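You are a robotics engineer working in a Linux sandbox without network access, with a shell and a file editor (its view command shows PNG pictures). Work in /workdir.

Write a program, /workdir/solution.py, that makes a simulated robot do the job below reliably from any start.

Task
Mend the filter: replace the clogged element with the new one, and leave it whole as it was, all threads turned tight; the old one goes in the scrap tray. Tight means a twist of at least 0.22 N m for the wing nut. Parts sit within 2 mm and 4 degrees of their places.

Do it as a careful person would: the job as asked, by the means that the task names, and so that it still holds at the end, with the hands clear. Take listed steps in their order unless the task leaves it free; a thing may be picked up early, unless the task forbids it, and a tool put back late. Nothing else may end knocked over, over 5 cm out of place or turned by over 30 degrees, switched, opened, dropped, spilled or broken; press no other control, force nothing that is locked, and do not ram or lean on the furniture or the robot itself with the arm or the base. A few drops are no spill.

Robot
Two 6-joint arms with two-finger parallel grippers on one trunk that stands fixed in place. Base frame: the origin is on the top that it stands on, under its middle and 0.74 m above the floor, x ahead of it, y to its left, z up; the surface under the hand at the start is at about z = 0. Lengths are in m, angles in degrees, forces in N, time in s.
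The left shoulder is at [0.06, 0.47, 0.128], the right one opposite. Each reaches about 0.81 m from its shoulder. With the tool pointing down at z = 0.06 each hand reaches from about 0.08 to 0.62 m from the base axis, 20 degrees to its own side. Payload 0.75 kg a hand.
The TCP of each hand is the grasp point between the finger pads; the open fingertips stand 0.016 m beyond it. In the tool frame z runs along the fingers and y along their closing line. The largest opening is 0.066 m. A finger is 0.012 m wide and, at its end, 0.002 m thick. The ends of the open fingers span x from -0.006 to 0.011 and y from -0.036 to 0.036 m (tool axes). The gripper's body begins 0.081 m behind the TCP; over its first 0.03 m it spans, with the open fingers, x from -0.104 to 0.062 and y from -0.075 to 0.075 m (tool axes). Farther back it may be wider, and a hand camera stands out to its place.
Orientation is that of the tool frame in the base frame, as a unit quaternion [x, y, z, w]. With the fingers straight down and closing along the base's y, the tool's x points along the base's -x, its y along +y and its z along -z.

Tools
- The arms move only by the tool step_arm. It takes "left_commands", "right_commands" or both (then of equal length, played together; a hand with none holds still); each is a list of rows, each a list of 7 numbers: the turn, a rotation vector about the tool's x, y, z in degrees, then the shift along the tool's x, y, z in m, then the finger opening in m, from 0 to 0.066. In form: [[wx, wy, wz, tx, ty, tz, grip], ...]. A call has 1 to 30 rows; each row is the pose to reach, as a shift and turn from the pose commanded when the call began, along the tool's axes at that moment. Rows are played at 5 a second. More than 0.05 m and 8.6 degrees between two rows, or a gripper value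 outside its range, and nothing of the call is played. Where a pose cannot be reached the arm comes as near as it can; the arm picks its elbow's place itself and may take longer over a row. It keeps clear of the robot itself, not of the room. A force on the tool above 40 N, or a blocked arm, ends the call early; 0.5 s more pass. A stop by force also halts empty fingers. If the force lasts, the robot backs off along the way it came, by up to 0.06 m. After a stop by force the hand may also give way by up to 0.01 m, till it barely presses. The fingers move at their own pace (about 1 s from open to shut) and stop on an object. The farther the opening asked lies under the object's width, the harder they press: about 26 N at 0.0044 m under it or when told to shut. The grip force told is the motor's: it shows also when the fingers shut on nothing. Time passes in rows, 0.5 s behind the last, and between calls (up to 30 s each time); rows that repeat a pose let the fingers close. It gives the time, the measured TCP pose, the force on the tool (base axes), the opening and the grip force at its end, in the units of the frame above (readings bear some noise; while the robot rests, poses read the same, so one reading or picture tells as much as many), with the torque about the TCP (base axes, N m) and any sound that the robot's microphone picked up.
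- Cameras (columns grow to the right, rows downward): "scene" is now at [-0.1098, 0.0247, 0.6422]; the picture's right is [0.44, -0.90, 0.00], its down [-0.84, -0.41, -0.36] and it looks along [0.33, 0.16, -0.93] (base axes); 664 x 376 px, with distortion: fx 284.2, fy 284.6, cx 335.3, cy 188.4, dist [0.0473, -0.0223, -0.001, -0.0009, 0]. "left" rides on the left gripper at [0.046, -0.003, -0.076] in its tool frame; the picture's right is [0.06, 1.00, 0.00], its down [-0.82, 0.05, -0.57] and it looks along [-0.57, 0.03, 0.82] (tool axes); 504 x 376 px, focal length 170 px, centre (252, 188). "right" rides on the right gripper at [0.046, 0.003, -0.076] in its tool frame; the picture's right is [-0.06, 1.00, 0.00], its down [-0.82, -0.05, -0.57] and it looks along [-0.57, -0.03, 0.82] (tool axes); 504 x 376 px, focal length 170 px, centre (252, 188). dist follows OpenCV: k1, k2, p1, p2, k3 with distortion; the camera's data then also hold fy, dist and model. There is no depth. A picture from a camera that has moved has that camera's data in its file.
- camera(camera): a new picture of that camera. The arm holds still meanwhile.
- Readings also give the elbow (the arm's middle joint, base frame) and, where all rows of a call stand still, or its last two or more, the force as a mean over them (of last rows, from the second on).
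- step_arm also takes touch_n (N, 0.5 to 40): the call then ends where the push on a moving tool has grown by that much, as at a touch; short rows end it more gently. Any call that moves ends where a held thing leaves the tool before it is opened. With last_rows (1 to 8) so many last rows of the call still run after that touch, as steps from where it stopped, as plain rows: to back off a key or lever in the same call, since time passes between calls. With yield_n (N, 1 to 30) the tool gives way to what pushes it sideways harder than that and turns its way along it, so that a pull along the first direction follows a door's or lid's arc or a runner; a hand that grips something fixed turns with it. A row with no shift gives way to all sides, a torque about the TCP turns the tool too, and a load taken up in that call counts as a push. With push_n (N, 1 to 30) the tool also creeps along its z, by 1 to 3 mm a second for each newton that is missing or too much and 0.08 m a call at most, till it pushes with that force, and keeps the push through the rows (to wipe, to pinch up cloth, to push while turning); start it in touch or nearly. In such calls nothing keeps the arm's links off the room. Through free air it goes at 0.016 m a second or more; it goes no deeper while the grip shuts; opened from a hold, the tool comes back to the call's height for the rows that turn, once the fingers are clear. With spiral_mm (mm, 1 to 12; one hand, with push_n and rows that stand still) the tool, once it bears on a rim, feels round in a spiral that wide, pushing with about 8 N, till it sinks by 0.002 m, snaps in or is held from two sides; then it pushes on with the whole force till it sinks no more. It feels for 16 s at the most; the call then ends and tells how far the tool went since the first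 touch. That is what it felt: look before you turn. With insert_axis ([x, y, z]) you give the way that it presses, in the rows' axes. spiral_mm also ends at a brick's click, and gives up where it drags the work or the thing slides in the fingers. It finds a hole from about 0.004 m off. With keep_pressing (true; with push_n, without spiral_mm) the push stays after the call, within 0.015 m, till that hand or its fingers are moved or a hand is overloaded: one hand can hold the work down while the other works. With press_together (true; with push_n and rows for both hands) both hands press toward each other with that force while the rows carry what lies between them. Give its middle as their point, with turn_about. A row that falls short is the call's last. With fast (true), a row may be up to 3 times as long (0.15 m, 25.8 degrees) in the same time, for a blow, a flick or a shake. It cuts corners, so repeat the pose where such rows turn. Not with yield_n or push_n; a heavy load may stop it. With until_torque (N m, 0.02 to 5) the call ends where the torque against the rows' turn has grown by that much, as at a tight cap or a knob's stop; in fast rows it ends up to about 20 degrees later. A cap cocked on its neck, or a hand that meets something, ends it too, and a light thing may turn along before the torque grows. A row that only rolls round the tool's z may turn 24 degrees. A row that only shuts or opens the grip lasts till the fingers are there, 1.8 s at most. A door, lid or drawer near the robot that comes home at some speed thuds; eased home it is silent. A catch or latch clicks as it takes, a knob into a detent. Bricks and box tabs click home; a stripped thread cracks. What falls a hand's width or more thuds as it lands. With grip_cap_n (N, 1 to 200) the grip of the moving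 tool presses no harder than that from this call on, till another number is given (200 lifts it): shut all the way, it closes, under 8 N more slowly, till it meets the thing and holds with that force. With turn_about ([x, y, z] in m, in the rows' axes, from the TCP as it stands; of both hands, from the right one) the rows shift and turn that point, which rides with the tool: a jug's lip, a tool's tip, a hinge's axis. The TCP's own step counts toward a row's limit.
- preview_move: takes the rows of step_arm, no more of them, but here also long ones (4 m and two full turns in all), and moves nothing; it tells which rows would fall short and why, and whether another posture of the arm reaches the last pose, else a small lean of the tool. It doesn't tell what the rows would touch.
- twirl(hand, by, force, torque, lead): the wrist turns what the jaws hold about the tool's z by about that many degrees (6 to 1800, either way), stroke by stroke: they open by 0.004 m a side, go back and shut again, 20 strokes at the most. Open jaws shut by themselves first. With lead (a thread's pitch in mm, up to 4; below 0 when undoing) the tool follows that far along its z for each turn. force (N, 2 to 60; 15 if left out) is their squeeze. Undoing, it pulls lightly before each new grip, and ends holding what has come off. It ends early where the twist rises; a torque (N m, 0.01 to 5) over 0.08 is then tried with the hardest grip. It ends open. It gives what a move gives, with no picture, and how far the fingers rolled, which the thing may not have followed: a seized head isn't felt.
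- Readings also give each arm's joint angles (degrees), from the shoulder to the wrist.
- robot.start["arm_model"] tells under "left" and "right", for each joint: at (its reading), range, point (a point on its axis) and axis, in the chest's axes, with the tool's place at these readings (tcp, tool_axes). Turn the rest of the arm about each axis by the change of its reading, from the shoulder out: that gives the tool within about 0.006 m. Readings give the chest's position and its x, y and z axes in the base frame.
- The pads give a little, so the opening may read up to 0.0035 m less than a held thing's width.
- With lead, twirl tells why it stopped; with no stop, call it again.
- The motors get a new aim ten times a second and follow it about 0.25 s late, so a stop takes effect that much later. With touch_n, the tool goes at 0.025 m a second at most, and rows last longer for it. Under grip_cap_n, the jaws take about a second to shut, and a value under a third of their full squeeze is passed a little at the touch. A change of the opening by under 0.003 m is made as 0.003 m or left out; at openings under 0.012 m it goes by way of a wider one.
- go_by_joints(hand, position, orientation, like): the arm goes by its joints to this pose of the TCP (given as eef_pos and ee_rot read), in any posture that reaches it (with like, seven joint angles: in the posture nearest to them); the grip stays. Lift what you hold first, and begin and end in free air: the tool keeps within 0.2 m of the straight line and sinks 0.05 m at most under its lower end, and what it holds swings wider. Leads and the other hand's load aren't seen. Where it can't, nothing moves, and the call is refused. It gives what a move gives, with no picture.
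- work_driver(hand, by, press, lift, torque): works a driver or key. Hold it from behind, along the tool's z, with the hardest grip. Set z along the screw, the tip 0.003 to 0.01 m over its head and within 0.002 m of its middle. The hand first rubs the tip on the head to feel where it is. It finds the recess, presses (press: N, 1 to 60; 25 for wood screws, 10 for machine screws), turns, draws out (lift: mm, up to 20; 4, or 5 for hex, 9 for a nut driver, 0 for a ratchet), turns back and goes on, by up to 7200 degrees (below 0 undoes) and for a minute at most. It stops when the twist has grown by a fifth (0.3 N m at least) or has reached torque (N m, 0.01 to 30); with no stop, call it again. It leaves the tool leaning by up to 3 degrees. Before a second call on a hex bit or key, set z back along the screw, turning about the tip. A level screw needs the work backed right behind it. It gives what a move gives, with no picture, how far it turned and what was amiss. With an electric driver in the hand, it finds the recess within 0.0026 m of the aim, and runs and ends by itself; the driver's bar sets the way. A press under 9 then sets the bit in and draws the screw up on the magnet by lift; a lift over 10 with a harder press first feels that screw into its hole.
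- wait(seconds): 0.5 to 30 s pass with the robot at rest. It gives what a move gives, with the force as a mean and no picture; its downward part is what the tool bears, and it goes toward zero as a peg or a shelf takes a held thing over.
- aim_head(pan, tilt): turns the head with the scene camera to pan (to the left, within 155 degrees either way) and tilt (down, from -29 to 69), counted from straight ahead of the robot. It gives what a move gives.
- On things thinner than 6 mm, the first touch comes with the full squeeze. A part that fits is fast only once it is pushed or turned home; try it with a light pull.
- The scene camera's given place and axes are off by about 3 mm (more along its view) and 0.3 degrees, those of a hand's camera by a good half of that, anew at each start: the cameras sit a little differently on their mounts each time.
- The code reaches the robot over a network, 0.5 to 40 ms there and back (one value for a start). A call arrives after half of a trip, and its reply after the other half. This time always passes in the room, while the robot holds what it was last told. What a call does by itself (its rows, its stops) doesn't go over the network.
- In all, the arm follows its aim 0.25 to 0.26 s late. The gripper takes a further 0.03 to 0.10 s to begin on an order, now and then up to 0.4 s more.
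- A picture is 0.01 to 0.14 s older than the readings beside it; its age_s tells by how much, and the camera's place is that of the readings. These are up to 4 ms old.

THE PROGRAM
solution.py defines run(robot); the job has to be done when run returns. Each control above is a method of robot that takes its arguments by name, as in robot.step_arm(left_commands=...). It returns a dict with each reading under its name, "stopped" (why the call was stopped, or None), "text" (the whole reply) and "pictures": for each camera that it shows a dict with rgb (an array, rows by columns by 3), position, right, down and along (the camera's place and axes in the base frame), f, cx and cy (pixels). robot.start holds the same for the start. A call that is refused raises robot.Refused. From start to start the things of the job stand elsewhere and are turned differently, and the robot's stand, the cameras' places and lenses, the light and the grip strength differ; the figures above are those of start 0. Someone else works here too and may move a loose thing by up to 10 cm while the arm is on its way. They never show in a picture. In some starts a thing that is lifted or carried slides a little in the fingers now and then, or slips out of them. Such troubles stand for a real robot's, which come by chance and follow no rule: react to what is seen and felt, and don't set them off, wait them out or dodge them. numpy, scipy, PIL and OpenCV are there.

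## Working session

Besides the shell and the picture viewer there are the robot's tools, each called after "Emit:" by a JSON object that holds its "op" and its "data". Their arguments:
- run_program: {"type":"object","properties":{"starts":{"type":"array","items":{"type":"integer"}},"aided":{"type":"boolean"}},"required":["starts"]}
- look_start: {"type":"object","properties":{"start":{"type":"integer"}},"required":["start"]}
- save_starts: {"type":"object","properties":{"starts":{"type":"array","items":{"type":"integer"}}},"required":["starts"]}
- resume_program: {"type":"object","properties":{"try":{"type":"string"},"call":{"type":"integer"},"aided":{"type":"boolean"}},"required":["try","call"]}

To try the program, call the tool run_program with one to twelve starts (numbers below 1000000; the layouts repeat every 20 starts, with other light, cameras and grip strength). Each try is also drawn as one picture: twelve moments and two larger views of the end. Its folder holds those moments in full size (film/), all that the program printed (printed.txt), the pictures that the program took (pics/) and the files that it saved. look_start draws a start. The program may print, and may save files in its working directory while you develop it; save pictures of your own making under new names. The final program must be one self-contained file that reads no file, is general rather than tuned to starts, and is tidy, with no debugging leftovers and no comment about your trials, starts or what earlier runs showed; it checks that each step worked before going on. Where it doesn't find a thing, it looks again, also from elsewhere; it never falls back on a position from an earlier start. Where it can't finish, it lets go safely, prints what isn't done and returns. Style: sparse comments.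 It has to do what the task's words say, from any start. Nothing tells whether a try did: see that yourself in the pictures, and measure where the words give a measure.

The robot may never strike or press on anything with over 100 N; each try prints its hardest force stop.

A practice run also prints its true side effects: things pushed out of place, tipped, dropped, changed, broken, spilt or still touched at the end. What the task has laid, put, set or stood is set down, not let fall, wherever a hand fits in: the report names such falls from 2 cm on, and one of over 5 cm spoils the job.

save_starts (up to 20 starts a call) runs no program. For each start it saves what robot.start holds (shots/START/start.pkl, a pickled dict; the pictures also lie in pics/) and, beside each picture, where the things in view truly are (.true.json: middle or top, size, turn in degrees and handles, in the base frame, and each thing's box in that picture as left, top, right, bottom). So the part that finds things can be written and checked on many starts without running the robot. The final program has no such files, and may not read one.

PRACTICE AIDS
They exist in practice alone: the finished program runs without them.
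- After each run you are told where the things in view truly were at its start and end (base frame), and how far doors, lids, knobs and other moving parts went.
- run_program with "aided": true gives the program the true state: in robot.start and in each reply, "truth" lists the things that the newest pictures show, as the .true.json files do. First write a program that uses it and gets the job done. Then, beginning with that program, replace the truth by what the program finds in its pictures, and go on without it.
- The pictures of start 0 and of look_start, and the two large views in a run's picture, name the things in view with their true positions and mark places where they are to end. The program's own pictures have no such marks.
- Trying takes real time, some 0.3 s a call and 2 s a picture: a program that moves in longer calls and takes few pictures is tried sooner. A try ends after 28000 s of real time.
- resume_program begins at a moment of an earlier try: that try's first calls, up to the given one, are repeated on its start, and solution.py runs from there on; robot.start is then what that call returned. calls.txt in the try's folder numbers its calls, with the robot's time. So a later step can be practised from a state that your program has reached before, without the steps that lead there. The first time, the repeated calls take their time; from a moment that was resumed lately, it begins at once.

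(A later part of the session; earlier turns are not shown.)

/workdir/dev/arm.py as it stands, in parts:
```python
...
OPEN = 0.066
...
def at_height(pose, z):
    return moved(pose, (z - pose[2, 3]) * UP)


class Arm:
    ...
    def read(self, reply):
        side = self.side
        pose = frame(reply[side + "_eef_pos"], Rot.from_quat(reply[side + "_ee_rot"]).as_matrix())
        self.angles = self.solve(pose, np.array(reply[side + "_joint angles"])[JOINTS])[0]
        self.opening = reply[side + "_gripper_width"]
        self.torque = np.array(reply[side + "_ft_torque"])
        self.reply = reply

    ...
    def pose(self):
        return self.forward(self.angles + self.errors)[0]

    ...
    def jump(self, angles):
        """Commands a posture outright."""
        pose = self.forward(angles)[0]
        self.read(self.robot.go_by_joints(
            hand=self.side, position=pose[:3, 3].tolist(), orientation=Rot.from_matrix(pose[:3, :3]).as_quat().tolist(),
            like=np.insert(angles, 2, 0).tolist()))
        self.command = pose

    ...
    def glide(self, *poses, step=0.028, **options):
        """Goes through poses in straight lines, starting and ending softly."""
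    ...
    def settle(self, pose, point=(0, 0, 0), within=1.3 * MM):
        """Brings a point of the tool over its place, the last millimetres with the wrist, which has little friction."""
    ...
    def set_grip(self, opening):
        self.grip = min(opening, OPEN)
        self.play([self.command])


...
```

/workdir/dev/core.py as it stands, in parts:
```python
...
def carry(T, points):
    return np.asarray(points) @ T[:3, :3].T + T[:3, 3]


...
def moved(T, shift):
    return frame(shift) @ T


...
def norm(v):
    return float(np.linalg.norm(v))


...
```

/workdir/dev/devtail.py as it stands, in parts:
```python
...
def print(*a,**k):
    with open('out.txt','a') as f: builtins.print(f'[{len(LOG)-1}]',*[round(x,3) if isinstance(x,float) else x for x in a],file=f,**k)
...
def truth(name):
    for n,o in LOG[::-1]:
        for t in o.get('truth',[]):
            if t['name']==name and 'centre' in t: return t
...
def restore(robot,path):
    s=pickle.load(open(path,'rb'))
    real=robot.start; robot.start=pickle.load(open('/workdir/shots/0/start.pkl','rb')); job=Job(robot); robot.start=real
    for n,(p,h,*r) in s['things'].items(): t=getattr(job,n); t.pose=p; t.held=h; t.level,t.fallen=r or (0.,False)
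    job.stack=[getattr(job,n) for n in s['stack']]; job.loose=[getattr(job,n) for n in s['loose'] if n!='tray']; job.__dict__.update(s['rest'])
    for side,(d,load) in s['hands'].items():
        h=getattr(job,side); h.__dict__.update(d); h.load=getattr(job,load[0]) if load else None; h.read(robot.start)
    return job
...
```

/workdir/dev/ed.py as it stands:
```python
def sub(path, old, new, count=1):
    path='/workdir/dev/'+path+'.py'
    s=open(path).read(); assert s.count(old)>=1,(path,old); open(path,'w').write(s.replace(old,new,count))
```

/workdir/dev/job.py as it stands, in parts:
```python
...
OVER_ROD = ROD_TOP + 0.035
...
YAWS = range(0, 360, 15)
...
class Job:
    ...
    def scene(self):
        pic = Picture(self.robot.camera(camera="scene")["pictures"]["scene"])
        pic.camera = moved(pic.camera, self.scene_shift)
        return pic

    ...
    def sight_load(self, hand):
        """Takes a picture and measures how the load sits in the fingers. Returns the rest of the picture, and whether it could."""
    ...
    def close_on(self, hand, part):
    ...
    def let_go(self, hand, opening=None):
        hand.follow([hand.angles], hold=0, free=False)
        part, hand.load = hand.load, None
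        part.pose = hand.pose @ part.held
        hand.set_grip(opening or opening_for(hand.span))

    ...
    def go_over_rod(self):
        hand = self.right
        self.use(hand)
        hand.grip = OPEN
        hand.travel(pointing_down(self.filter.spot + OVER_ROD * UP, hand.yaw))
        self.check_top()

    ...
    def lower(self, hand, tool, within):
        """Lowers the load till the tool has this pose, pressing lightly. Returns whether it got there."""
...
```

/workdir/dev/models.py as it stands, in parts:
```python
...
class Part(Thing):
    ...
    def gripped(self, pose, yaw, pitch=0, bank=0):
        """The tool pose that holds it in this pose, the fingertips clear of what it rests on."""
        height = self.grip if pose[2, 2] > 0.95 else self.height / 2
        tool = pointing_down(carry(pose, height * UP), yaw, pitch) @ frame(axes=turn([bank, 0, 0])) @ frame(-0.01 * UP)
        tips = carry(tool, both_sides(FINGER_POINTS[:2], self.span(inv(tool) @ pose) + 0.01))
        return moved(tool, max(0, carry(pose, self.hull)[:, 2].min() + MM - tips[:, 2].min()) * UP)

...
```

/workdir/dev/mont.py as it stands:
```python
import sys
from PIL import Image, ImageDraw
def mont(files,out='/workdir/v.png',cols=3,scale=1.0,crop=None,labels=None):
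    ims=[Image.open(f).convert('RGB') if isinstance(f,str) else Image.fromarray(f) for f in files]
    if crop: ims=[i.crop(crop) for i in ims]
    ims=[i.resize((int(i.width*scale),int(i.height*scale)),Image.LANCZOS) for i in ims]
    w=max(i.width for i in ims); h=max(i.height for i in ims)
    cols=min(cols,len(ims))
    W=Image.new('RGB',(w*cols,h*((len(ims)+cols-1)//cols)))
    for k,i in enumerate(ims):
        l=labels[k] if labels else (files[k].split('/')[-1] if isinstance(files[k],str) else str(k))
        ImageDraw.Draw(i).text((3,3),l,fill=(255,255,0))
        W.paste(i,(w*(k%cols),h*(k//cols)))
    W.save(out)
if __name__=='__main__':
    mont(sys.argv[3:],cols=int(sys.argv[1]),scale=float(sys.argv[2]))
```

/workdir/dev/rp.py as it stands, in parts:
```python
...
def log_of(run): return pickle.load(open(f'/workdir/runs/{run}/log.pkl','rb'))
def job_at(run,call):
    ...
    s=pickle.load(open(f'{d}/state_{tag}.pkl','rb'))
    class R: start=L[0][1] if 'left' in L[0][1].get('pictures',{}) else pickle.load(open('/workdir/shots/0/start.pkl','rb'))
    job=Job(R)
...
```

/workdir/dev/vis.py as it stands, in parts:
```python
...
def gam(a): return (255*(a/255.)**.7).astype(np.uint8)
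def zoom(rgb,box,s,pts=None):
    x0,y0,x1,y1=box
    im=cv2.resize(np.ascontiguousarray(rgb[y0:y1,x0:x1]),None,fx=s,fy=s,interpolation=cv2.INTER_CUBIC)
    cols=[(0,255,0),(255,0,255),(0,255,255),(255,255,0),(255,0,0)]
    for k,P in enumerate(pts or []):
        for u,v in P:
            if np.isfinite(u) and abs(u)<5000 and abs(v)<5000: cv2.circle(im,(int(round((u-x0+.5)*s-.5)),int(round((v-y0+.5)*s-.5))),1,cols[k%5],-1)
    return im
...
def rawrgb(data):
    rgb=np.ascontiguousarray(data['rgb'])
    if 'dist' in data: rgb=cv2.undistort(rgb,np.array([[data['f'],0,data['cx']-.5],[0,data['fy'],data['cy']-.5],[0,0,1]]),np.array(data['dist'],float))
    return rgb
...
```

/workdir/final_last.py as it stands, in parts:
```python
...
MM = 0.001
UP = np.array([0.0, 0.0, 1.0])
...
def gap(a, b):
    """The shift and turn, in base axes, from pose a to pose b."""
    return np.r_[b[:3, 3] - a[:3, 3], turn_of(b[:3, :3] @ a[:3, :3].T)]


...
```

```bash
cd /workdir && tail -8 dev/vis.py | cut -c1-170; ./py - <<'EOF'
from rp import *
L=log_of('030_start306')
a=zoom(gam(rawrgb(L[109][1]['pictures']['scene'])),(355,70,425,170),6)
b=zoom(gam(rawrgb(L[104][1]['pictures']['right'])),(190,90,310,210),5)
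mont([a,b],cols=2)
for c in (104,105,106,107,108,110): print(c,L[c][1]['text'][-260:].replace('\n',' '))
EOF
```

```text
            if s.i>=len(s.L): raise StopIteration
            assert s.L[s.i][0]==n,(s.i,s.L[s.i][0],n)
            return s.L[s.i][1]
        return f
FITS=[]
_init=Fit.__init__
def _logged(self,*a,**k): _init(self,*a,**k); self.args=a; FITS.append(self)
Fit.__init__=_logged
104 taken
105 0.7, -1.8, 72.2, -33.4] right_elbow: [0.1418, -0.3521, 0.398] right joints allow a turn about the tool's z of: [200.0, -140.0] chest position: [0.0002, -0.0001, 0.1281] chest axes: [[1.0, 0.0, 0.0], [0.0, 1.0, 0.0], [0.0, 0.0, 1.0]] head pan, tilt: [0.1, 65.1]
106 0.7, -2.0, 72.3, -33.4] right_elbow: [0.1418, -0.3521, 0.398] right joints allow a turn about the tool's z of: [200.0, -140.0] chest position: [0.0002, -0.0001, 0.1281] chest axes: [[1.0, 0.0, 0.0], [0.0, 1.0, 0.0], [0.0, 0.0, 1.0]] head pan, tilt: [0.1, 65.1]
107 85.9, -2.0, 78.9, -33.3] right_elbow: [0.1379, -0.357, 0.401] right joints allow a turn about the tool's z of: [200.0, -140.0] chest position: [0.0002, -0.0001, 0.1281] chest axes: [[1.0, 0.0, 0.0], [0.0, 1.0, 0.0], [0.0, 0.0, 1.0]] head pan, tilt: [0.1, 65.1]
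108 .3, -2.0, 91.7, -33.2] right_elbow: [0.1351, -0.3609, 0.4041] right joints allow a turn about the tool's z of: [200.0, -140.0] chest position: [0.0002, -0.0001, 0.1281] chest axes: [[1.0, 0.0, 0.0], [0.0, 1.0, 0.0], [0.0, 0.0, 1.0]] head pan, tilt: [0.1, 65.1]
110 54.2, -19.6] right_elbow: [0.1358, -0.409, 0.418] right joints allow a turn about the tool's z of: [190.0, -150.0] chest position: [0.0002, -0.0001, 0.1281] chest axes: [[1.0, 0.0, 0.0], [0.0, 1.0, 0.0], [0.0, 0.0, 1.0]] head pan, tilt: [0.1, 65.1] heard: thud
```

View /workdir/v.png

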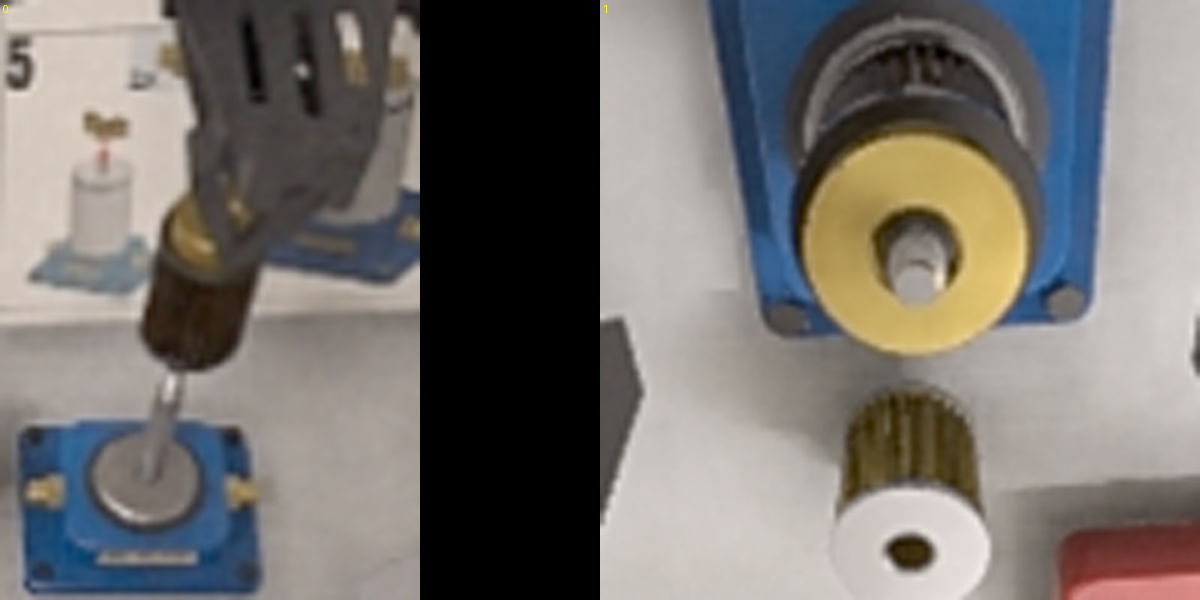

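```bash
cd /workdir && grep "==" runs/030_start306/out.txt | sed -n 4,7p; cat > dev/e17.py <<'EOF'
def main(robot):
    job=restore(robot,'/workdir/runs/030_start306/state_05.pkl'); R=job.right; part=job.collar
    R.jump(R.angles+R.lag.mean(0))
    print(job.stack[-1].name)
    for dz in (2,2,0,1,3,4,5,2,-1):
        job.go_over_rod()
        tool=moved(part.gripped(part.pose,R.yaw),dz*MM*UP)
        R.settle(at_height(tool,R.pose[2,3]),within=2*MM); R.glide(tool,step=0.012,touch_n=15); R.settle(tool)
        try: job.close_on(R,part)
        except Trouble as e: print('Trouble',e); R.set_grip(OPEN); R.glide(at_height(R.pose,OVER_ROD)); continue
        low=R.pose; job.sight_load(R)
        R.glide(moved(low,0.014*UP),step=0.012,free=False)
        job.sight_load(R); job.scene()
        print('RESULT',dz,'z',low[2,3]*1000,(R.pose[2,3]-low[2,3])*1000,truth('element collar')['centre'],truth('clogged element')['centre'])
        job.lower(R,moved(low,0.001*UP),0.002); job.let_go(R); R.glide(at_height(R.pose,OVER_ROD))
EOF
./mk e17
```

```text
[94] == 03 154.9 330.645
[102] == 04 166.4 351.772
[108] == 05 177.8 372.197
[115] == 06 190.0 395.618
```

```bash
cd /workdir && sed -i 's/state_05/state_04/' dev/e17.py && ./mk e17
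```

```text
(no output)
```

Emit:
{"op": "resume_program", "data": {"try": "030_start306", "call": 102, "aided": true}}

```text
start 306: the program ran to its end; ended at 251 s after 71 calls; force stops 0; side effects: none; picture: runs/031_start306/film.png
truly, at the start (base frame, m): new element middle [0.317, -0.024, 0.028], turned 140.0 degrees; filter cover middle [0.31, -0.12, 0.067], turned -90.0 degrees; wing nut middle [0.31, -0.12, 0.116], turned -90.0 degrees; scrap tray top [0.215, 0.08, 0.004], turned -178.0 degrees; scrap tray middle [0.215, 0.08, 0.015], turned -178.0 degrees; filter leaflet middle [0.527, -0.251, 0.133], turned -87.0 degrees; gauging probe middle [0.22, 0.37, 0.066], turned -90.0 degrees; probe slide middle [0.359, 0.432, 0.079], slid to 0.0 (shut 0.0, open 0.042); swing arm middle [0.373, 0.447, 0.08], turned to 80.0 degrees (shut 0.0, open 80.0)
truly, at the end (base frame, m): new element middle [0.317, -0.024, 0.028], turned 140.0 degrees; element collar middle [0.31, -0.12, 0.095], turned -98.0 degrees; filter cover middle [0.212, -0.22, 0.039], turned -89.0 degrees; wing nut middle [0.171, -0.06, 0.01], turned 88.0 degrees; clogged element middle [0.31, -0.12, 0.062], turned -110.0 degrees; scrap tray top [0.215, 0.08, 0.004], turned -178.0 degrees; probe slide middle [0.359, 0.432, 0.079], slid to 0.0 (shut 0.0, open 0.042); swing arm middle [0.373, 0.447, 0.08], turned to 80.0 degrees (shut 0.0, open 80.0); gauging probe middle [0.22, 0.37, 0.066], turned -90.0 degrees; filter leaflet middle [0.527, -0.251, 0.133], turned -87.0 degrees; scrap tray middle [0.215, 0.08, 0.015], turned -178.0 degrees; probe leaflet middle [0.569, 0.54, 0.133], turned -90.0 degrees; copper test workpiece middle [0.31, 0.73, 0.008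], turned -90.0 degrees
truly, parts that move: probe slide slides from 0 (shut) to 42 (open) mm: 0 at the start, 0 to 0 on the way, 0 at the end; swing arm turns from 0 (shut) to 80 (open) degrees: 80 at the start, 80 to 80 on the way, 80 at the end
```

```bash
cd /workdir && W=170 ./o . | head -70
```

```text
[1] collar
[3] on rod collar 0.84 0.61 [-0.12 -0.6 90.28 0.03 -0.04 -0. ]
[5] closed collar 0.033 0.033 [-0.06 0.16 17.73]
[6] load collar 0.72 [ 0.59 0.16 0.86 -0.05 0.18 -0. ] 0.69 [ 0.33 0.17 1.88 0.29 -0.88 0. ]
[8] load collar 0.74 [ 0.08 0.04 0.16 0.11 -0.12 0. ] 0.75 [ 0.08 0.06 0.8 0.54 -1.59 0. ]
[9] RESULT 2 z 108.011 10.441 [0.311, -0.119, 0.105] [0.31, -0.119, 0.062]
[10] lowered [ 0.1 -0.1 -1. ] [2.0, 2.3, 12.1]
[15] on rod collar 0.85 0.6 [-0.64 -1.9 91.9 -0.02 0. 0. ]
[18] closed collar 0.033 0.033 [-0.28 0.17 19.42]
[19] load collar 0.5 [ 0.74 -0.28 0.7 0.18 0.42 0. ] 0.72 [-0.32 -0.13 3.38 -0.15 -1.44 -0. ]
[21] load collar 0.73 [ 0.12 0.01 -0.11 -0. 0.01 -0. ] 0.73 [ 0.12 0.01 -0.28 -0.02 0.26 -0. ]
[22] RESULT 2 z 111.328 13.7 [0.31, -0.121, 0.108] [0.309, -0.12, 0.062]
[23] lowered [ 0. -0.02 -1.22] [-0.3, -2.7, 10.3]
[28] on rod collar 0.84 0.63 [-0.26 -2.07 91.95 -0.03 -0.01 0. ]
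[30] closed collar 0.033 0.033 [ 0.35 0.55 16.46]
[31] load collar 0.44 [ 0.6 -0.37 0.53 0.12 0.28 -0. ] 0.73 [-0.93 -0.14 3.51 -0.22 -1.34 -0. ]
[33] load collar 0.8 [ 0.06 0.14 0.01 0.02 -0.06 -0. ] 0.84 [ 0.26 0.24 0.04 0.28 -0.75 0. ]
[34] RESULT 0 z 108.408 14.054 [0.311, -0.119, 0.109] [0.309, -0.12, 0.062]
[35] lowered [-0.1 0.49 -1.01] [1.9, 2.2, 12.3]
[40] on rod collar 0.85 0.58 [-0.35 -0.89 90.22 0.04 -0.02 -0. ]
[42] closed collar 0.033 0.033 [-0.86 -0.19 16.19]
[43] load collar 0.79 [ 0.67 0.07 0.76 -0.06 0.1 -0. ] 0.77 [ 0.41 -0.13 1.64 -0.2 -0.75 0. ]
[45] load collar 0.79 [-0.14 -0.03 0.32 0.12 -0.12 0. ] 0.79 [-0.2 0.02 0.86 0.29 -1.09 0. ]
[46] RESULT 1 z 106.412 12.987 [0.31, -0.12, 0.108] [0.309, -0.12, 0.062]
[47] lowered [ 0.62 0.37 -0.73] [1.7, 1.7, 13.0]
[52] on rod collar 0.85 0.61 [-0.4 -0.94 90.55 0.05 -0.02 0. ]
[55] closed collar 0.033 0.033 [ 1.31 -0.31 19.58]
[56] load collar 0.68 [ 0.7 -0.05 0.7 0.05 0.18 -0. ] 0.7 [ 0.31 -0.03 2.16 0.11 -1.31 -0. ]
[58] load collar 0.75 [-0.21 0.21 0.32 -0.08 0.05 0. ] 0.73 [-0.45 0.11 1.08 -0.02 -0.43 0. ]
[59] RESULT 3 z 110.141 12.192 [0.31, -0.121, 0.107] [0.31, -0.12, 0.062]
[61] lowered [ 0.23 0.8 -0.89] [3.1, 3.1, -0.1]
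[66] on rod collar 0.86 0.61 [-0.22 -1.13 92.4 -0.02 -0.02 0. ]
[68] closed collar 0.033 0.033 [-0.54 -0.05 20.32]
[69] load collar 0.57 [ 1.05 0.09 0.62 -0.07 0.38 -0. ] 0.7 [-0.12 -0.05 3.86 0.12 -2.45 0. ]
[70] stop: row 3 : the held thing left the tool; the commanded pose is now the measured one
[71] Traceback (most recent call last):
 File "solution.py", line 1667, in run
 try: main(Spy(robot))
 ~~~~^^^^^^^^^^^^
 File "solution.py", line 1682, in main
 R.glide(moved(low,0.014*UP),step=0.012,free=False)
 ~~~~~~~^^^^^^^^^^^^^^^^^^^^^^^^^^^^^^^^^^^^^^^^^^^
 File "solution.py", line 733, in glide
 return self.follow(way, **options)
 ~~~~~~~~~~~^^^^^^^^^^^^^^^^
 File "solution.py", line 701, in follow
 stopped = self.play(poses + poses[-1:] * hold, **options)
 File "solution.py", line 809, in play
 raise Trouble(f"the {part.name} slipped out of the fingers")
<run_path>.Trouble: the collar slipped out of the fingers
```

```bash
cd /workdir && cat > dev/e17.py <<'EOF'
def main(robot):
    job=restore(robot,'/workdir/runs/030_start306/state_05.pkl'); R=job.right; part=job.collar
    R.jump(R.angles+R.lag.mean(0))
    low=R.pose; job.sight_load(R)
    for z in (.008,.02,.035):
        R.glide(moved(low,z*UP),step=0.012,free=False)
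        job.sight_load(R); job.scene()
        print('RESULT z',low[2,3]*1000,(R.pose[2,3]-low[2,3])*1000,truth('element collar'),truth('clogged element'))
EOF
./mk e17
```

```text
(no output)
```

Emit:
{"op": "resume_program", "data": {"try": "030_start306", "call": 106, "aided": true}}

```text
start 306: the program ran to its end; ended at 180 s after 11 calls; force stops 0; side effects: filter collar is still touched; picture: runs/032_start306/film.png
truly, at the start (base frame, m): new element middle [0.317, -0.024, 0.028], turned 140.0 degrees; filter cover middle [0.31, -0.12, 0.067], turned -90.0 degrees; wing nut middle [0.31, -0.12, 0.116], turned -90.0 degrees; scrap tray top [0.215, 0.08, 0.004], turned -178.0 degrees; scrap tray middle [0.215, 0.08, 0.015], turned -178.0 degrees; filter leaflet middle [0.527, -0.251, 0.133], turned -87.0 degrees; gauging probe middle [0.22, 0.37, 0.066], turned -90.0 degrees; probe slide middle [0.359, 0.432, 0.079], slid to 0.0 (shut 0.0, open 0.042); swing arm middle [0.373, 0.447, 0.08], turned to 80.0 degrees (shut 0.0, open 80.0)
truly, at the end (base frame, m): new element middle [0.317, -0.024, 0.028], turned 140.0 degrees; element collar middle [0.311, -0.12, 0.127], turned -90.0 degrees; filter cover middle [0.212, -0.22, 0.039], turned -89.0 degrees; wing nut middle [0.171, -0.06, 0.01], turned 88.0 degrees; clogged element middle [0.31, -0.12, 0.062], turned -90.0 degrees; scrap tray top [0.215, 0.08, 0.004], turned -178.0 degrees; probe slide middle [0.359, 0.432, 0.079], slid to 0.0 (shut 0.0, open 0.042); swing arm middle [0.373, 0.447, 0.08], turned to 80.0 degrees (shut 0.0, open 80.0); gauging probe middle [0.22, 0.37, 0.066], turned -90.0 degrees; filter leaflet middle [0.527, -0.251, 0.133],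 turned -87.0 degrees; scrap tray middle [0.215, 0.08, 0.015], turned -178.0 degrees; probe leaflet middle [0.569, 0.54, 0.133], turned -90.0 degrees; copper test workpiece middle [0.31, 0.73, 0.008], turned -90.0 degrees
truly, parts that move: probe slide slides from 0 (shut) to 42 (open) mm: 0 at the start, 0 to 0 on the way, 0 at the end; swing arm turns from 0 (shut) to 80 (open) degrees: 80 at the start, 80 to 80 on the way, 80 at the end
```

```bash
cd /workdir && W=300 ./o . | head -30; ./py - <<'EOF'
from rp import *
L=log_of(__import__('os').popen('./last').read().strip().split('/')[-1])
P=[o['pictures']['right'] for n,o in L[1:] if 'right' in o.get('pictures',{})]
mont([zoom(gam(rawrgb(p)),(195,115,310,215),5) for p in (P[0],P[-1])],cols=2)
EOF
```

```text
[2] load collar 0.72 [ 0.52 -0.2 0.64 0.05 0.19 0. ] 0.73 [-0.12 -0.07 2.33 -0.1 -1.48 0. ]
[4] load collar 0.77 [-0.09 0.19 0.26 0.02 -0.05 -0. ] 0.85 [-5.32 0.14 4.22 0.16 6.16 -0. ]
[5] RESULT z 106.809 5.586 { 'centre': [0.31, -0.12, 0.101], 'yaw': -90.0, 'tilt': 0, 'foot_top_z': [0.096, 0.106]} {'name': 'clogged element', 'centre': [0.31, -0.12, 0.062], 'size': [0.042, 0.042, 0.056], 'yaw': -90.0, 'tilt': 0, 'foot_top_z': [0.034, 0.09]}
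[7] load collar 0.79 [-0.1 0.04 0.16 0.09 -0.07 -0. ] 0.77 [ 0.14 0.04 0.66 0.11 -1.84 0. ]
[8] RESULT z 106.809 17.511 { 'centre': [0.31, -0.12, 0.113], 'yaw': -90.0, 'tilt': 1, 'foot_top_z': [0.107, 0.118]} {'name': 'clogged element', 'centre': [0.31, -0.12, 0.062], 'size': [0.042, 0.042, 0.056], 'yaw': -90.0, 'tilt': 0, 'foot_top_z': [0.034, 0.09]}
[10] load collar 0.77 [-0.14 0.01 0.14 0.05 0.01 0. ] 0.75 [-0.34 0.1 0.42 0.14 0.4 -0. ]
[11] RESULT z 106.809 31.719 { 'centre': [0.311, -0.12, 0.127], 'yaw': -90.0, 'tilt': 1, 'foot_top_z': [0.121, 0.132]} {'name': 'clogged element', 'centre': [0.31, -0.12, 0.062], 'size': [0.042, 0.042, 0.056], 'yaw': -90.0, 'tilt': 0, 'foot_top_z': [0.034, 0.09]}
```

View /workdir/v.png

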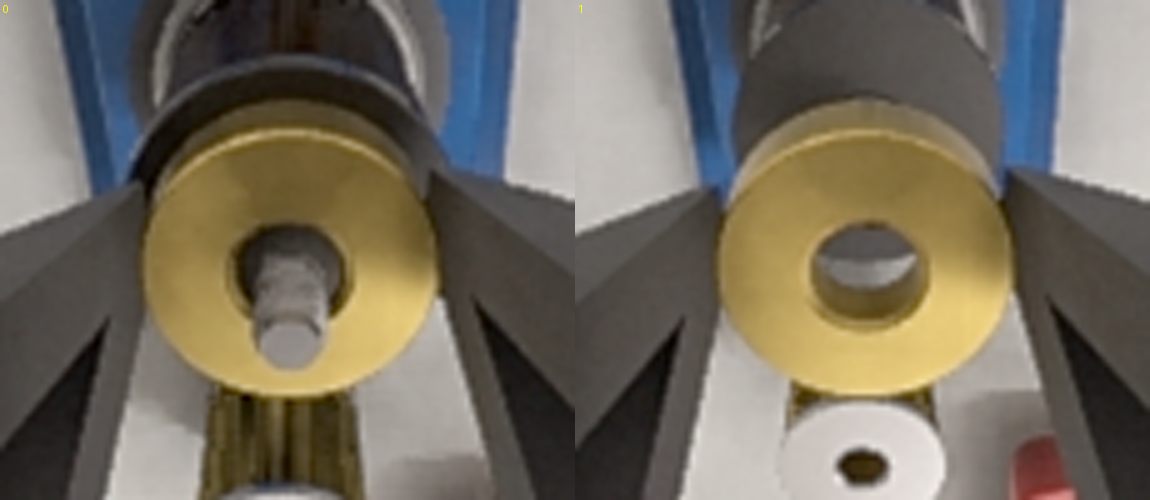

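```bash
cd /workdir && ./py - <<'EOF'
from ed import sub
sub('arm','def settle(self, pose, point=(0, 0, 0), within=1.3 * MM):','def settle(self, pose, point=(0, 0, 0), within=1.3 * MM, within_z=4 * MM):')
sub('arm','''            if max(norm(miss[:2]), abs(miss[2])) > 4 * MM or norm(gap(T, pose)[3:]) > 1.5:''','''            if norm(miss[:2]) > 4 * MM or abs(miss[2]) > within_z or norm(gap(T, pose)[3:]) > 1.5:''')
sub('arm','''        if norm(carry(pose, point) - carry(self.pose, point)) > within + 4 * MM:
''','''        miss = carry(pose, point) - carry(self.pose, point)
        if norm(miss[:2]) > within + 3.5 * MM or abs(miss[2]) > 6 * MM:
''')
sub('job','''        part.pose, part.fallen = fit.pose, False
        self.unseated = part is not self.nut and fit.pose[2, 3] > part.seat + 3.5 * MM
''','''        self.unseated = part is not self.nut and fit.pose[2, 3] > part.seat + 3.5 * MM
        part.pose = fit.pose if part is self.nut or self.unseated else at_height(fit.pose, part.seat)
        part.fallen = False
''')
sub('job','[moved(part.gripped(part.pose, yaw, pitch), 2 * MM * UP) for yaw in YAWS], [self.filter])','[moved(part.gripped(part.pose, yaw, pitch), MM * UP) for yaw in YAWS], [self.filter])')
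sub('job','''        hand.glide(tool, step=0.012, touch_n=15)
        hand.settle(tool)
''','''        hand.glide(moved(tool, MM * UP), step=0.012, touch_n=15)
        hand.settle(tool, within_z=(1.2 if part is self.collar else 4) * MM)
''')
EOF
./mk e11
```

```text
(no output)
```

Emit:
{"op": "run_program", "data": {"starts": [311,400,403,405,408,413,414,417,419,431,426,422]}}

```text
start 311: the program ran to its end; ended at 516 s after 302 calls; force stops 0; side effects: none; picture: runs/033_start311/film.png
truly, at the start (base frame, m): new element middle [0.358, 0.023, 0.028], turned 34.0 degrees; filter cover middle [0.36, -0.12, 0.067], turned -90.0 degrees; wing nut middle [0.36, -0.12, 0.116], turned -90.0 degrees; scrap tray top [0.163, 0.007, 0.004], turned -69.0 degrees; scrap tray middle [0.163, 0.007, 0.015], turned -69.0 degrees; gauging probe middle [0.27, 0.37, 0.066], turned -90.0 degrees; filter leaflet middle [0.6, -0.082, 0.133], turned -85.0 degrees; probe slide middle [0.409, 0.432, 0.079], slid to 0.0 (shut 0.0, open 0.042); swing arm middle [0.423, 0.447, 0.08], turned to 80.0 degrees (shut 0.0, open 80.0)
truly, at the end (base frame, m): new element middle [0.36, -0.12, 0.062], turned 2.0 degrees; filter cover middle [0.36, -0.12, 0.067], turned -92.0 degrees; wing nut middle [0.36, -0.12, 0.116], turned -66.0 degrees; clogged element middle [0.163, 0.009, 0.032], turned -91.0 degrees; scrap tray top [0.163, 0.007, 0.004], turned -69.0 degrees; gauging probe middle [0.27, 0.37, 0.066], turned -90.0 degrees; probe slide middle [0.409, 0.432, 0.079], slid to 0.0 (shut 0.0, open 0.042); swing arm middle [0.423, 0.447, 0.08], turned to 80.0 degrees (shut 0.0, open 80.0); copper test workpiece middle [0.36, 0.73, 0.008], turned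 -90.0 degrees; probe leaflet middle [0.619, 0.54, 0.133], turned -90.0 degrees
truly, parts that move: probe slide slides from 0 (shut) to 42 (open) mm: 0 at the start, 0 to 0 on the way, 0 at the end; swing arm turns from 0 (shut) to 80 (open) degrees: 80 at the start, 80 to 80 on the way, 80 at the end

start 400: the program ran to its end; ended at 555 s after 331 calls; force stops 0; side effects: none; picture: runs/033_start400/film.png
truly, at the start (base frame, m): new element middle [0.288, 0.066, 0.028], turned -68.0 degrees; filter cover middle [0.31, -0.07, 0.067], turned -90.0 degrees; wing nut middle [0.31, -0.07, 0.116], turned -90.0 degrees; scrap tray top [0.217, 0.201, 0.004], turned -66.0 degrees; scrap tray middle [0.217, 0.201, 0.015], turned -66.0 degrees; filter leaflet middle [0.512, -0.035, 0.133], turned -96.0 degrees; gauging probe middle [0.22, 0.42, 0.066], turned -90.0 degrees; probe slide middle [0.359, 0.482, 0.079], slid to 0.0 (shut 0.0, open 0.042); swing arm middle [0.373, 0.497, 0.08], turned to 80.0 degrees (shut 0.0, open 80.0)
truly, at the end (base frame, m): new element middle [0.311, -0.07, 0.062], turned -99.0 degrees; filter cover middle [0.31, -0.07, 0.067], turned -90.0 degrees; wing nut middle [0.31, -0.07, 0.116], turned -79.0 degrees; clogged element middle [0.214, 0.203, 0.032], turned -29.0 degrees; scrap tray top [0.217, 0.201, 0.004], turned -66.0 degrees; gauging probe middle [0.22, 0.42, 0.066], turned -90.0 degrees; probe slide middle [0.359, 0.482, 0.079], slid to 0.0 (shut 0.0, open 0.042); swing arm middle [0.373, 0.497, 0.08], turned to 80.0 degrees (shut 0.0, open 80.0); probe leaflet middle [0.569, 0.59, 0.133], turned -90.0 degrees; scrap tray middle [0.217, 0.201, 0.015], turned -66.0 degrees; copper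 test workpiece middle [0.31, 0.78, 0.008], turned -90.0 degrees
truly, parts that move: probe slide slides from 0 (shut) to 42 (open) mm: 0 at the start, 0 to 0 on the way, 0 at the end; swing arm turns from 0 (shut) to 80 (open) degrees: 80 at the start, 80 to 80 on the way, 80 at the end

start 403: the program ran to its end; ended at 554 s after 328 calls; force stops 0; side effects: none; picture: runs/033_start403/film.png
truly, at the start (base frame, m): new element middle [0.404, 0.043, 0.028], turned 153.0 degrees; filter cover middle [0.36, -0.12, 0.067], turned -90.0 degrees; wing nut middle [0.36, -0.12, 0.116], turned -90.0 degrees; scrap tray top [0.218, 0.115, 0.004], turned -50.0 degrees; scrap tray middle [0.218, 0.115, 0.015], turned -50.0 degrees; gauging probe middle [0.27, 0.37, 0.066], turned -90.0 degrees; filter leaflet middle [0.586, -0.069, 0.133], turned -90.0 degrees; probe slide middle [0.409, 0.432, 0.079], slid to 0.0 (shut 0.0, open 0.042); swing arm middle [0.423, 0.447, 0.08], turned to 80.0 degrees (shut 0.0, open 80.0)
truly, at the end (base frame, m): new element middle [0.36, -0.12, 0.062], turned 166.0 degrees; filter cover middle [0.36, -0.119, 0.067], turned -90.0 degrees; wing nut middle [0.36, -0.12, 0.116], turned -67.0 degrees; clogged element middle [0.215, 0.117, 0.032], turned -66.0 degrees; scrap tray top [0.218, 0.115, 0.004], turned -50.0 degrees; gauging probe middle [0.27, 0.37, 0.066], turned -90.0 degrees; probe slide middle [0.409, 0.432, 0.079], slid to 0.0 (shut 0.0, open 0.042); swing arm middle [0.423, 0.447, 0.08], turned to 80.0 degrees (shut 0.0, open 80.0); copper test workpiece middle [0.36, 0.73, 0.008], turned -90.0 degrees; probe leaflet middle [0.619, 0.54, 0.133], turned -90.0 degrees
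truly, parts that move: probe slide slides from 0 (shut) to 42 (open) mm: 0 at the start, 0 to 0 on the way, 0 at the end; swing arm turns from 0 (shut) to 80 (open) degrees: 80 at the start, 80 to 80 on the way, 80 at the end

start 405: the program ran to its end; ended at 471 s after 280 calls; force stops 0; side effects: none; picture: runs/033_start405/film.png
truly, at the start (base frame, m): new element middle [0.234, -0.131, 0.028], turned -164.0 degrees; filter cover middle [0.36, -0.17, 0.067], turned -90.0 degrees; wing nut middle [0.36, -0.17, 0.116], turned -90.0 degrees; scrap tray top [0.35, 0.139, 0.004], turned -55.0 degrees; swing arm middle [0.423, 0.397, 0.08], turned to 80.0 degrees (shut 0.0, open 80.0); probe slide middle [0.409, 0.382, 0.079], slid to 0.0 (shut 0.0, open 0.042); gauging probe middle [0.27, 0.32, 0.066], turned -90.0 degrees; copper test workpiece middle [0.36, 0.68, 0.008], turned -90.0 degrees; filter leaflet middle [0.585, -0.243, 0.133], turned -78.0 degrees; probe leaflet middle [0.619, 0.49, 0.133], turned -90.0 degrees
truly, at the end (base frame, m): filter cover middle [0.36, -0.17, 0.067], turned -89.0 degrees; wing nut middle [0.36, -0.17, 0.116], turned -65.0 degrees; clogged element middle [0.35, 0.143, 0.032], turned -60.0 degrees; scrap tray top [0.35, 0.139, 0.004], turned -55.0 degrees; gauging probe middle [0.27, 0.32, 0.066], turned -90.0 degrees; probe slide middle [0.409, 0.382, 0.079], slid to 0.0 (shut 0.0, open 0.042); swing arm middle [0.423, 0.397, 0.08], turned to 80.0 degrees (shut 0.0, open 80.0); copper test workpiece middle [0.36, 0.68, 0.008], turned -90.0 degrees; probe leaflet middle [0.619, 0.49, 0.133], turned -90.0 degrees; filter leaflet middle [0.585, -0.243, 0.133], turned -78.0 degrees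; scrap tray middle [0.35, 0.139, 0.015], turned -55.0 degrees
truly, parts that move: swing arm turns from 0 (shut) to 80 (open) degrees: 80 at the start, 80 to 80 on the way, 80 at the end; probe slide slides from 0 (shut) to 42 (open) mm: 0 at the start, 0 to 0 on the way, 0 at the end

start 408: the program ran to its end; ended at 540 s after 309 calls; force stops 0; side effects: none; picture: runs/033_start408/film.png
truly, at the start (base frame, m): new element middle [0.1, -0.13, 0.028], turned 159.0 degrees; filter cover middle [0.26, -0.17, 0.067], turned -90.0 degrees; wing nut middle [0.26, -0.17, 0.116], turned -90.0 degrees; scrap tray top [0.259, 0.008, 0.004], turned -77.0 degrees; swing arm middle [0.323, 0.397, 0.08], turned to 80.0 degrees (shut 0.0, open 80.0); probe slide middle [0.309, 0.382, 0.079], slid to 0.0 (shut 0.0, open 0.042); gauging probe middle [0.17, 0.32, 0.066], turned -90.0 degrees; probe leaflet middle [0.519, 0.49, 0.133], turned -90.0 degrees; copper test workpiece middle [0.26, 0.68, 0.008], turned -90.0 degrees; filter leaflet middle [0.505, -0.18, 0.133], turned -88.0 degrees
truly, at the end (base frame, m): filter cover middle [0.259, -0.17, 0.067], turned -86.0 degrees; wing nut middle [0.26, -0.17, 0.116], turned -79.0 degrees; clogged element middle [0.256, 0.009, 0.032], turned -91.0 degrees; scrap tray top [0.259, 0.008, 0.004], turned -77.0 degrees; swing arm middle [0.323, 0.397, 0.08], turned to 80.0 degrees (shut 0.0, open 80.0); probe slide middle [0.309, 0.382, 0.079], slid to 0.0 (shut 0.0, open 0.042); gauging probe middle [0.17, 0.32, 0.066], turned -90.0 degrees; probe leaflet middle [0.519, 0.49, 0.133], turned -90.0 degrees; copper test workpiece middle [0.26, 0.68, 0.008], turned -90.0 degrees; filter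 leaflet middle [0.505, -0.18, 0.133], turned -88.0 degrees
truly, parts that move: swing arm turns from 0 (shut) to 80 (open) degrees: 80 at the start, 80 to 80 on the way, 80 at the end; probe slide slides from 0 (shut) to 42 (open) mm: 0 at the start, 0 to 0 on the way, 0 at the end

start 413: the program ran to its end; ended at 575 s after 332 calls; force stops 0; side effects: none; picture: runs/033_start413/film.png
truly, at the start (base frame, m): new element middle [0.235, 0.067, 0.028], turned 117.0 degrees; filter cover middle [0.31, -0.07, 0.067], turned -90.0 degrees; wing nut middle [0.31, -0.07, 0.116], turned -90.0 degrees; scrap tray top [0.249, 0.207, 0.004], turned -104.0 degrees; scrap tray middle [0.249, 0.207, 0.015], turned -104.0 degrees; gauging probe middle [0.22, 0.42, 0.066], turned -90.0 degrees; filter leaflet middle [0.517, -0.103, 0.133], turned -81.0 degrees; probe slide middle [0.359, 0.482, 0.079], slid to 0.0 (shut 0.0, open 0.042); swing arm middle [0.373, 0.497, 0.08], turned to 80.0 degrees (shut 0.0, open 80.0)
truly, at the end (base frame, m): new element middle [0.31, -0.07, 0.062], turned 72.0 degrees; filter cover middle [0.31, -0.07, 0.067], turned -90.0 degrees; wing nut middle [0.31, -0.07, 0.116], turned 115.0 degrees; clogged element middle [0.251, 0.209, 0.032], turned -120.0 degrees; scrap tray top [0.249, 0.207, 0.004], turned -104.0 degrees; gauging probe middle [0.22, 0.42, 0.066], turned -90.0 degrees; probe slide middle [0.359, 0.482, 0.079], slid to 0.0 (shut 0.0, open 0.042); swing arm middle [0.373, 0.497, 0.08], turned to 80.0 degrees (shut 0.0, open 80.0); probe leaflet middle [0.569, 0.59, 0.133], turned -90.0 degrees; scrap tray middle [0.249, 0.207, 0.015], turned -104.0 degrees; copper test workpiece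 middle [0.31, 0.78, 0.008], turned -90.0 degrees
truly, parts that move: probe slide slides from 0 (shut) to 42 (open) mm: 0 at the start, 0 to 0 on the way, 0 at the end; swing arm turns from 0 (shut) to 80 (open) degrees: 80 at the start, 80 to 80 on the way, 80 at the end

start 414: the program ran to its end; ended at 502 s after 294 calls; force stops 0; side effects: none; picture: runs/033_start414/film.png
truly, at the start (base frame, m): new element middle [0.178, -0.023, 0.028], turned 67.0 degrees; filter cover middle [0.31, -0.12, 0.067], turned -90.0 degrees; wing nut middle [0.31, -0.12, 0.116], turned -90.0 degrees; scrap tray top [0.43, 0.111, 0.004], turned -106.0 degrees; filter leaflet middle [0.554, -0.216, 0.133], turned -94.0 degrees; scrap tray middle [0.43, 0.111, 0.015], turned -106.0 degrees; gauging probe middle [0.22, 0.37, 0.066], turned -90.0 degrees; probe slide middle [0.359, 0.432, 0.079], slid to 0.0 (shut 0.0, open 0.042); swing arm middle [0.373, 0.447, 0.08], turned to 80.0 degrees (shut 0.0, open 80.0)
truly, at the end (base frame, m): new element middle [0.31, -0.12, 0.062], turned 67.0 degrees; filter cover middle [0.31, -0.12, 0.067], turned -90.0 degrees; wing nut middle [0.31, -0.12, 0.116], turned 117.0 degrees; clogged element middle [0.422, 0.108, 0.032], turned -60.0 degrees; scrap tray top [0.43, 0.111, 0.004], turned -106.0 degrees; probe slide middle [0.359, 0.432, 0.079], slid to 0.0 (shut 0.0, open 0.042); swing arm middle [0.373, 0.447, 0.08], turned to 80.0 degrees (shut 0.0, open 80.0); gauging probe middle [0.22, 0.37, 0.066], turned -90.0 degrees; probe leaflet middle [0.569, 0.54, 0.133], turned -90.0 degrees; copper test workpiece middle [0.31, 0.73, 0.008], turned -90.0 degrees; filter leaflet middle [0.554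, -0.216, 0.133], turned -94.0 degrees
truly, parts that move: probe slide slides from 0 (shut) to 42 (open) mm: 0 at the start, 0 to 0 on the way, 0 at the end; swing arm turns from 0 (shut) to 80 (open) degrees: 80 at the start, 80 to 80 on the way, 80 at the end

start 417: the program ran to its end; ended at 475 s after 280 calls; force stops 0; side effects: none; picture: runs/033_start417/film.png
truly, at the start (base frame, m): new element middle [0.33, -0.227, 0.028], turned -105.0 degrees; filter cover middle [0.31, -0.12, 0.067], turned -90.0 degrees; wing nut middle [0.31, -0.12, 0.116], turned -90.0 degrees; scrap tray top [0.307, 0.106, 0.004], turned -121.0 degrees; swing arm middle [0.373, 0.447, 0.08], turned to 80.0 degrees (shut 0.0, open 80.0); probe slide middle [0.359, 0.432, 0.079], slid to 0.0 (shut 0.0, open 0.042); probe leaflet middle [0.569, 0.54, 0.133], turned -90.0 degrees; gauging probe middle [0.22, 0.37, 0.066], turned -90.0 degrees; filter leaflet middle [0.532, -0.225, 0.133], turned -95.0 degrees; copper test workpiece middle [0.31, 0.73, 0.008], turned -90.0 degrees
truly, at the end (base frame, m): filter cover middle [0.31, -0.12, 0.067], turned -90.0 degrees; wing nut middle [0.31, -0.12, 0.116], turned -68.0 degrees; clogged element middle [0.307, 0.107, 0.032], turned -91.0 degrees; scrap tray top [0.307, 0.106, 0.004], turned -121.0 degrees; probe slide middle [0.359, 0.432, 0.079], slid to 0.0 (shut 0.0, open 0.042); swing arm middle [0.373, 0.447, 0.08], turned to 80.0 degrees (shut 0.0, open 80.0); gauging probe middle [0.22, 0.37, 0.066], turned -90.0 degrees; probe leaflet middle [0.569, 0.54, 0.133], turned -90.0 degrees; copper test workpiece middle [0.31, 0.73, 0.008], turned -90.0 degrees; filter leaflet middle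 [0.532, -0.225, 0.133], turned -95.0 degrees
truly, parts that move: swing arm turns from 0 (shut) to 80 (open) degrees: 80 at the start, 80 to 80 on the way, 80 at the end; probe slide slides from 0 (shut) to 42 (open) mm: 0 at the start, 0 to 0 on the way, 0 at the end

start 419: the program ran to its end; ended at 496 s after 289 calls; force stops 0; side effects: none; picture: runs/033_start419/film.png
truly, at the start (base frame, m): new element middle [0.124, -0.135, 0.028], turned 96.0 degrees; filter cover middle [0.26, -0.17, 0.067], turned -90.0 degrees; wing nut middle [0.26, -0.17, 0.116], turned -90.0 degrees; scrap tray top [0.249, 0.108, 0.004], turned -82.0 degrees; swing arm middle [0.323, 0.397, 0.08], turned to 80.0 degrees (shut 0.0, open 80.0); probe leaflet middle [0.519, 0.49, 0.133], turned -90.0 degrees; probe slide middle [0.309, 0.382, 0.079], slid to 0.0 (shut 0.0, open 0.042); filter leaflet middle [0.482, -0.176, 0.133], turned -79.0 degrees; gauging probe middle [0.17, 0.32, 0.066], turned -90.0 degrees; copper test workpiece middle [0.26, 0.68, 0.008], turned -90.0 degrees
truly, at the end (base frame, m): filter cover middle [0.261, -0.17, 0.067], turned -89.0 degrees; wing nut middle [0.26, -0.17, 0.116], turned -69.0 degrees; clogged element middle [0.246, 0.107, 0.032], turned -75.0 degrees; scrap tray top [0.249, 0.108, 0.004], turned -82.0 degrees; swing arm middle [0.323, 0.397, 0.08], turned to 80.0 degrees (shut 0.0, open 80.0); probe slide middle [0.309, 0.382, 0.079], slid to 0.0 (shut 0.0, open 0.042); gauging probe middle [0.17, 0.32, 0.066], turned -90.0 degrees; probe leaflet middle [0.519, 0.49, 0.133], turned -90.0 degrees; copper test workpiece middle [0.26, 0.68, 0.008], turned -90.0 degrees; filter leaflet middle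 [0.482, -0.176, 0.133], turned -79.0 degrees
truly, parts that move: swing arm turns from 0 (shut) to 80 (open) degrees: 80 at the start, 80 to 80 on the way, 80 at the end; probe slide slides from 0 (shut) to 42 (open) mm: 0 at the start, 0 to 0 on the way, 0 at the end

start 431: the program ran to its end; ended at 534 s after 318 calls; force stops 0; side effects: none; picture: runs/033_start431/film.png
truly, at the start (base frame, m): new element middle [0.358, 0.023, 0.028], turned 34.0 degrees; filter cover middle [0.36, -0.12, 0.067], turned -90.0 degrees; wing nut middle [0.36, -0.12, 0.116], turned -90.0 degrees; scrap tray top [0.163, 0.007, 0.004], turned -69.0 degrees; scrap tray middle [0.163, 0.007, 0.015], turned -69.0 degrees; filter leaflet middle [0.6, -0.082, 0.133], turned -85.0 degrees; gauging probe middle [0.27, 0.37, 0.066], turned -90.0 degrees
truly, at the end (base frame, m): new element middle [0.36, -0.12, 0.062], turned 4.0 degrees; filter cover middle [0.359, -0.12, 0.067], turned -74.0 degrees; wing nut middle [0.36, -0.12, 0.116], turned 115.0 degrees; clogged element middle [0.162, 0.008, 0.032], turned -89.0 degrees; gauging probe middle [0.27, 0.37, 0.066], turned -90.0 degrees; probe slide middle [0.409, 0.432, 0.079], slid to 0.0 (shut 0.0, open 0.042); swing arm middle [0.423, 0.447, 0.08], turned to 80.0 degrees (shut 0.0, open 80.0); copper test workpiece middle [0.36, 0.73, 0.008], turned -90.0 degrees; probe leaflet middle [0.619, 0.54, 0.133], turned -90.0 degrees
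truly, parts that move: probe slide slides from 0 (shut) to 42 (open) mm: 0 at the start, 0 to 0 on the way, 0 at the end; swing arm turns from 0 (shut) to 80 (open) degrees: 80 at the start, 80 to 80 on the way, 80 at the end

start 426: the program ran to its end; ended at 553 s after 313 calls; force stops 0; side effects: none; picture: runs/033_start426/film.png
truly, at the start (base frame, m): new element middle [0.317, -0.024, 0.028], turned 140.0 degrees; filter cover middle [0.31, -0.12, 0.067], turned -90.0 degrees; wing nut middle [0.31, -0.12, 0.116], turned -90.0 degrees; scrap tray top [0.215, 0.08, 0.004], turned -178.0 degrees; scrap tray middle [0.215, 0.08, 0.015], turned -178.0 degrees; filter leaflet middle [0.527, -0.251, 0.133], turned -87.0 degrees; gauging probe middle [0.22, 0.37, 0.066], turned -90.0 degrees; probe slide middle [0.359, 0.432, 0.079], slid to 0.0 (shut 0.0, open 0.042); swing arm middle [0.373, 0.447, 0.08], turned to 80.0 degrees (shut 0.0, open 80.0)
truly, at the end (base frame, m): new element middle [0.31, -0.12, 0.062], turned 141.0 degrees; filter cover middle [0.309, -0.12, 0.067], turned -91.0 degrees; wing nut middle [0.31, -0.12, 0.116], turned -63.0 degrees; clogged element middle [0.214, 0.083, 0.032], turned -119.0 degrees; scrap tray top [0.215, 0.08, 0.004], turned -178.0 degrees; probe slide middle [0.359, 0.432, 0.079], slid to 0.0 (shut 0.0, open 0.042); swing arm middle [0.373, 0.447, 0.08], turned to 80.0 degrees (shut 0.0, open 80.0); gauging probe middle [0.22, 0.37, 0.066], turned -90.0 degrees; probe leaflet middle [0.569, 0.54, 0.133], turned -90.0 degrees; copper test workpiece middle [0.31, 0.73, 0.008], turned -90.0 degrees; filter leaflet middle [0.527, -0.251, 0.133], turned -87.0 degrees
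truly, parts that move: probe slide slides from 0 (shut) to 42 (open) mm: 0 at the start, 0 to 0 on the way, 0 at the end; swing arm turns from 0 (shut) to 80 (open) degrees: 80 at the start, 80 to 80 on the way, 80 at the end

start 422: the program ran to its end; ended at 533 s after 304 calls; force stops 0; side effects: none; picture: runs/033_start422/film.png
truly, at the start (base frame, m): new element middle [0.099, -0.188, 0.028], turned 12.0 degrees; filter cover middle [0.26, -0.22, 0.067], turned -90.0 degrees; wing nut middle [0.26, -0.22, 0.116], turned -90.0 degrees; scrap tray top [0.155, 0.072, 0.004], turned -112.0 degrees; probe leaflet middle [0.519, 0.44, 0.133], turned -90.0 degrees; swing arm middle [0.323, 0.347, 0.08], turned to 80.0 degrees (shut 0.0, open 80.0); probe slide middle [0.309, 0.332, 0.079], slid to 0.0 (shut 0.0, open 0.042); copper test workpiece middle [0.26, 0.63, 0.008], turned -90.0 degrees; filter leaflet middle [0.454, -0.111, 0.133], turned -92.0 degrees; gauging probe middle [0.17, 0.27, 0.066], turned -90.0 degrees
truly, at the end (base frame, m): filter cover middle [0.26, -0.219, 0.067], turned -89.0 degrees; wing nut middle [0.26, -0.22, 0.116], turned -64.0 degrees; clogged element middle [0.158, 0.075, 0.032], turned -88.0 degrees; scrap tray top [0.155, 0.072, 0.004], turned -112.0 degrees; swing arm middle [0.323, 0.347, 0.08], turned to 80.0 degrees (shut 0.0, open 80.0); probe slide middle [0.309, 0.332, 0.079], slid to 0.0 (shut 0.0, open 0.042); gauging probe middle [0.17, 0.27, 0.066], turned -90.0 degrees; probe leaflet middle [0.519, 0.44, 0.133], turned -90.0 degrees; copper test workpiece middle [0.26, 0.63, 0.008], turned -90.0 degrees
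truly, parts that move: swing arm turns from 0 (shut) to 80 (open) degrees: 80 at the start, 80 to 80 on the way, 80 at the end; probe slide slides from 0 (shut) to 42 (open) mm: 0 at the start, 0 to 0 on the way, 0 at the end
```

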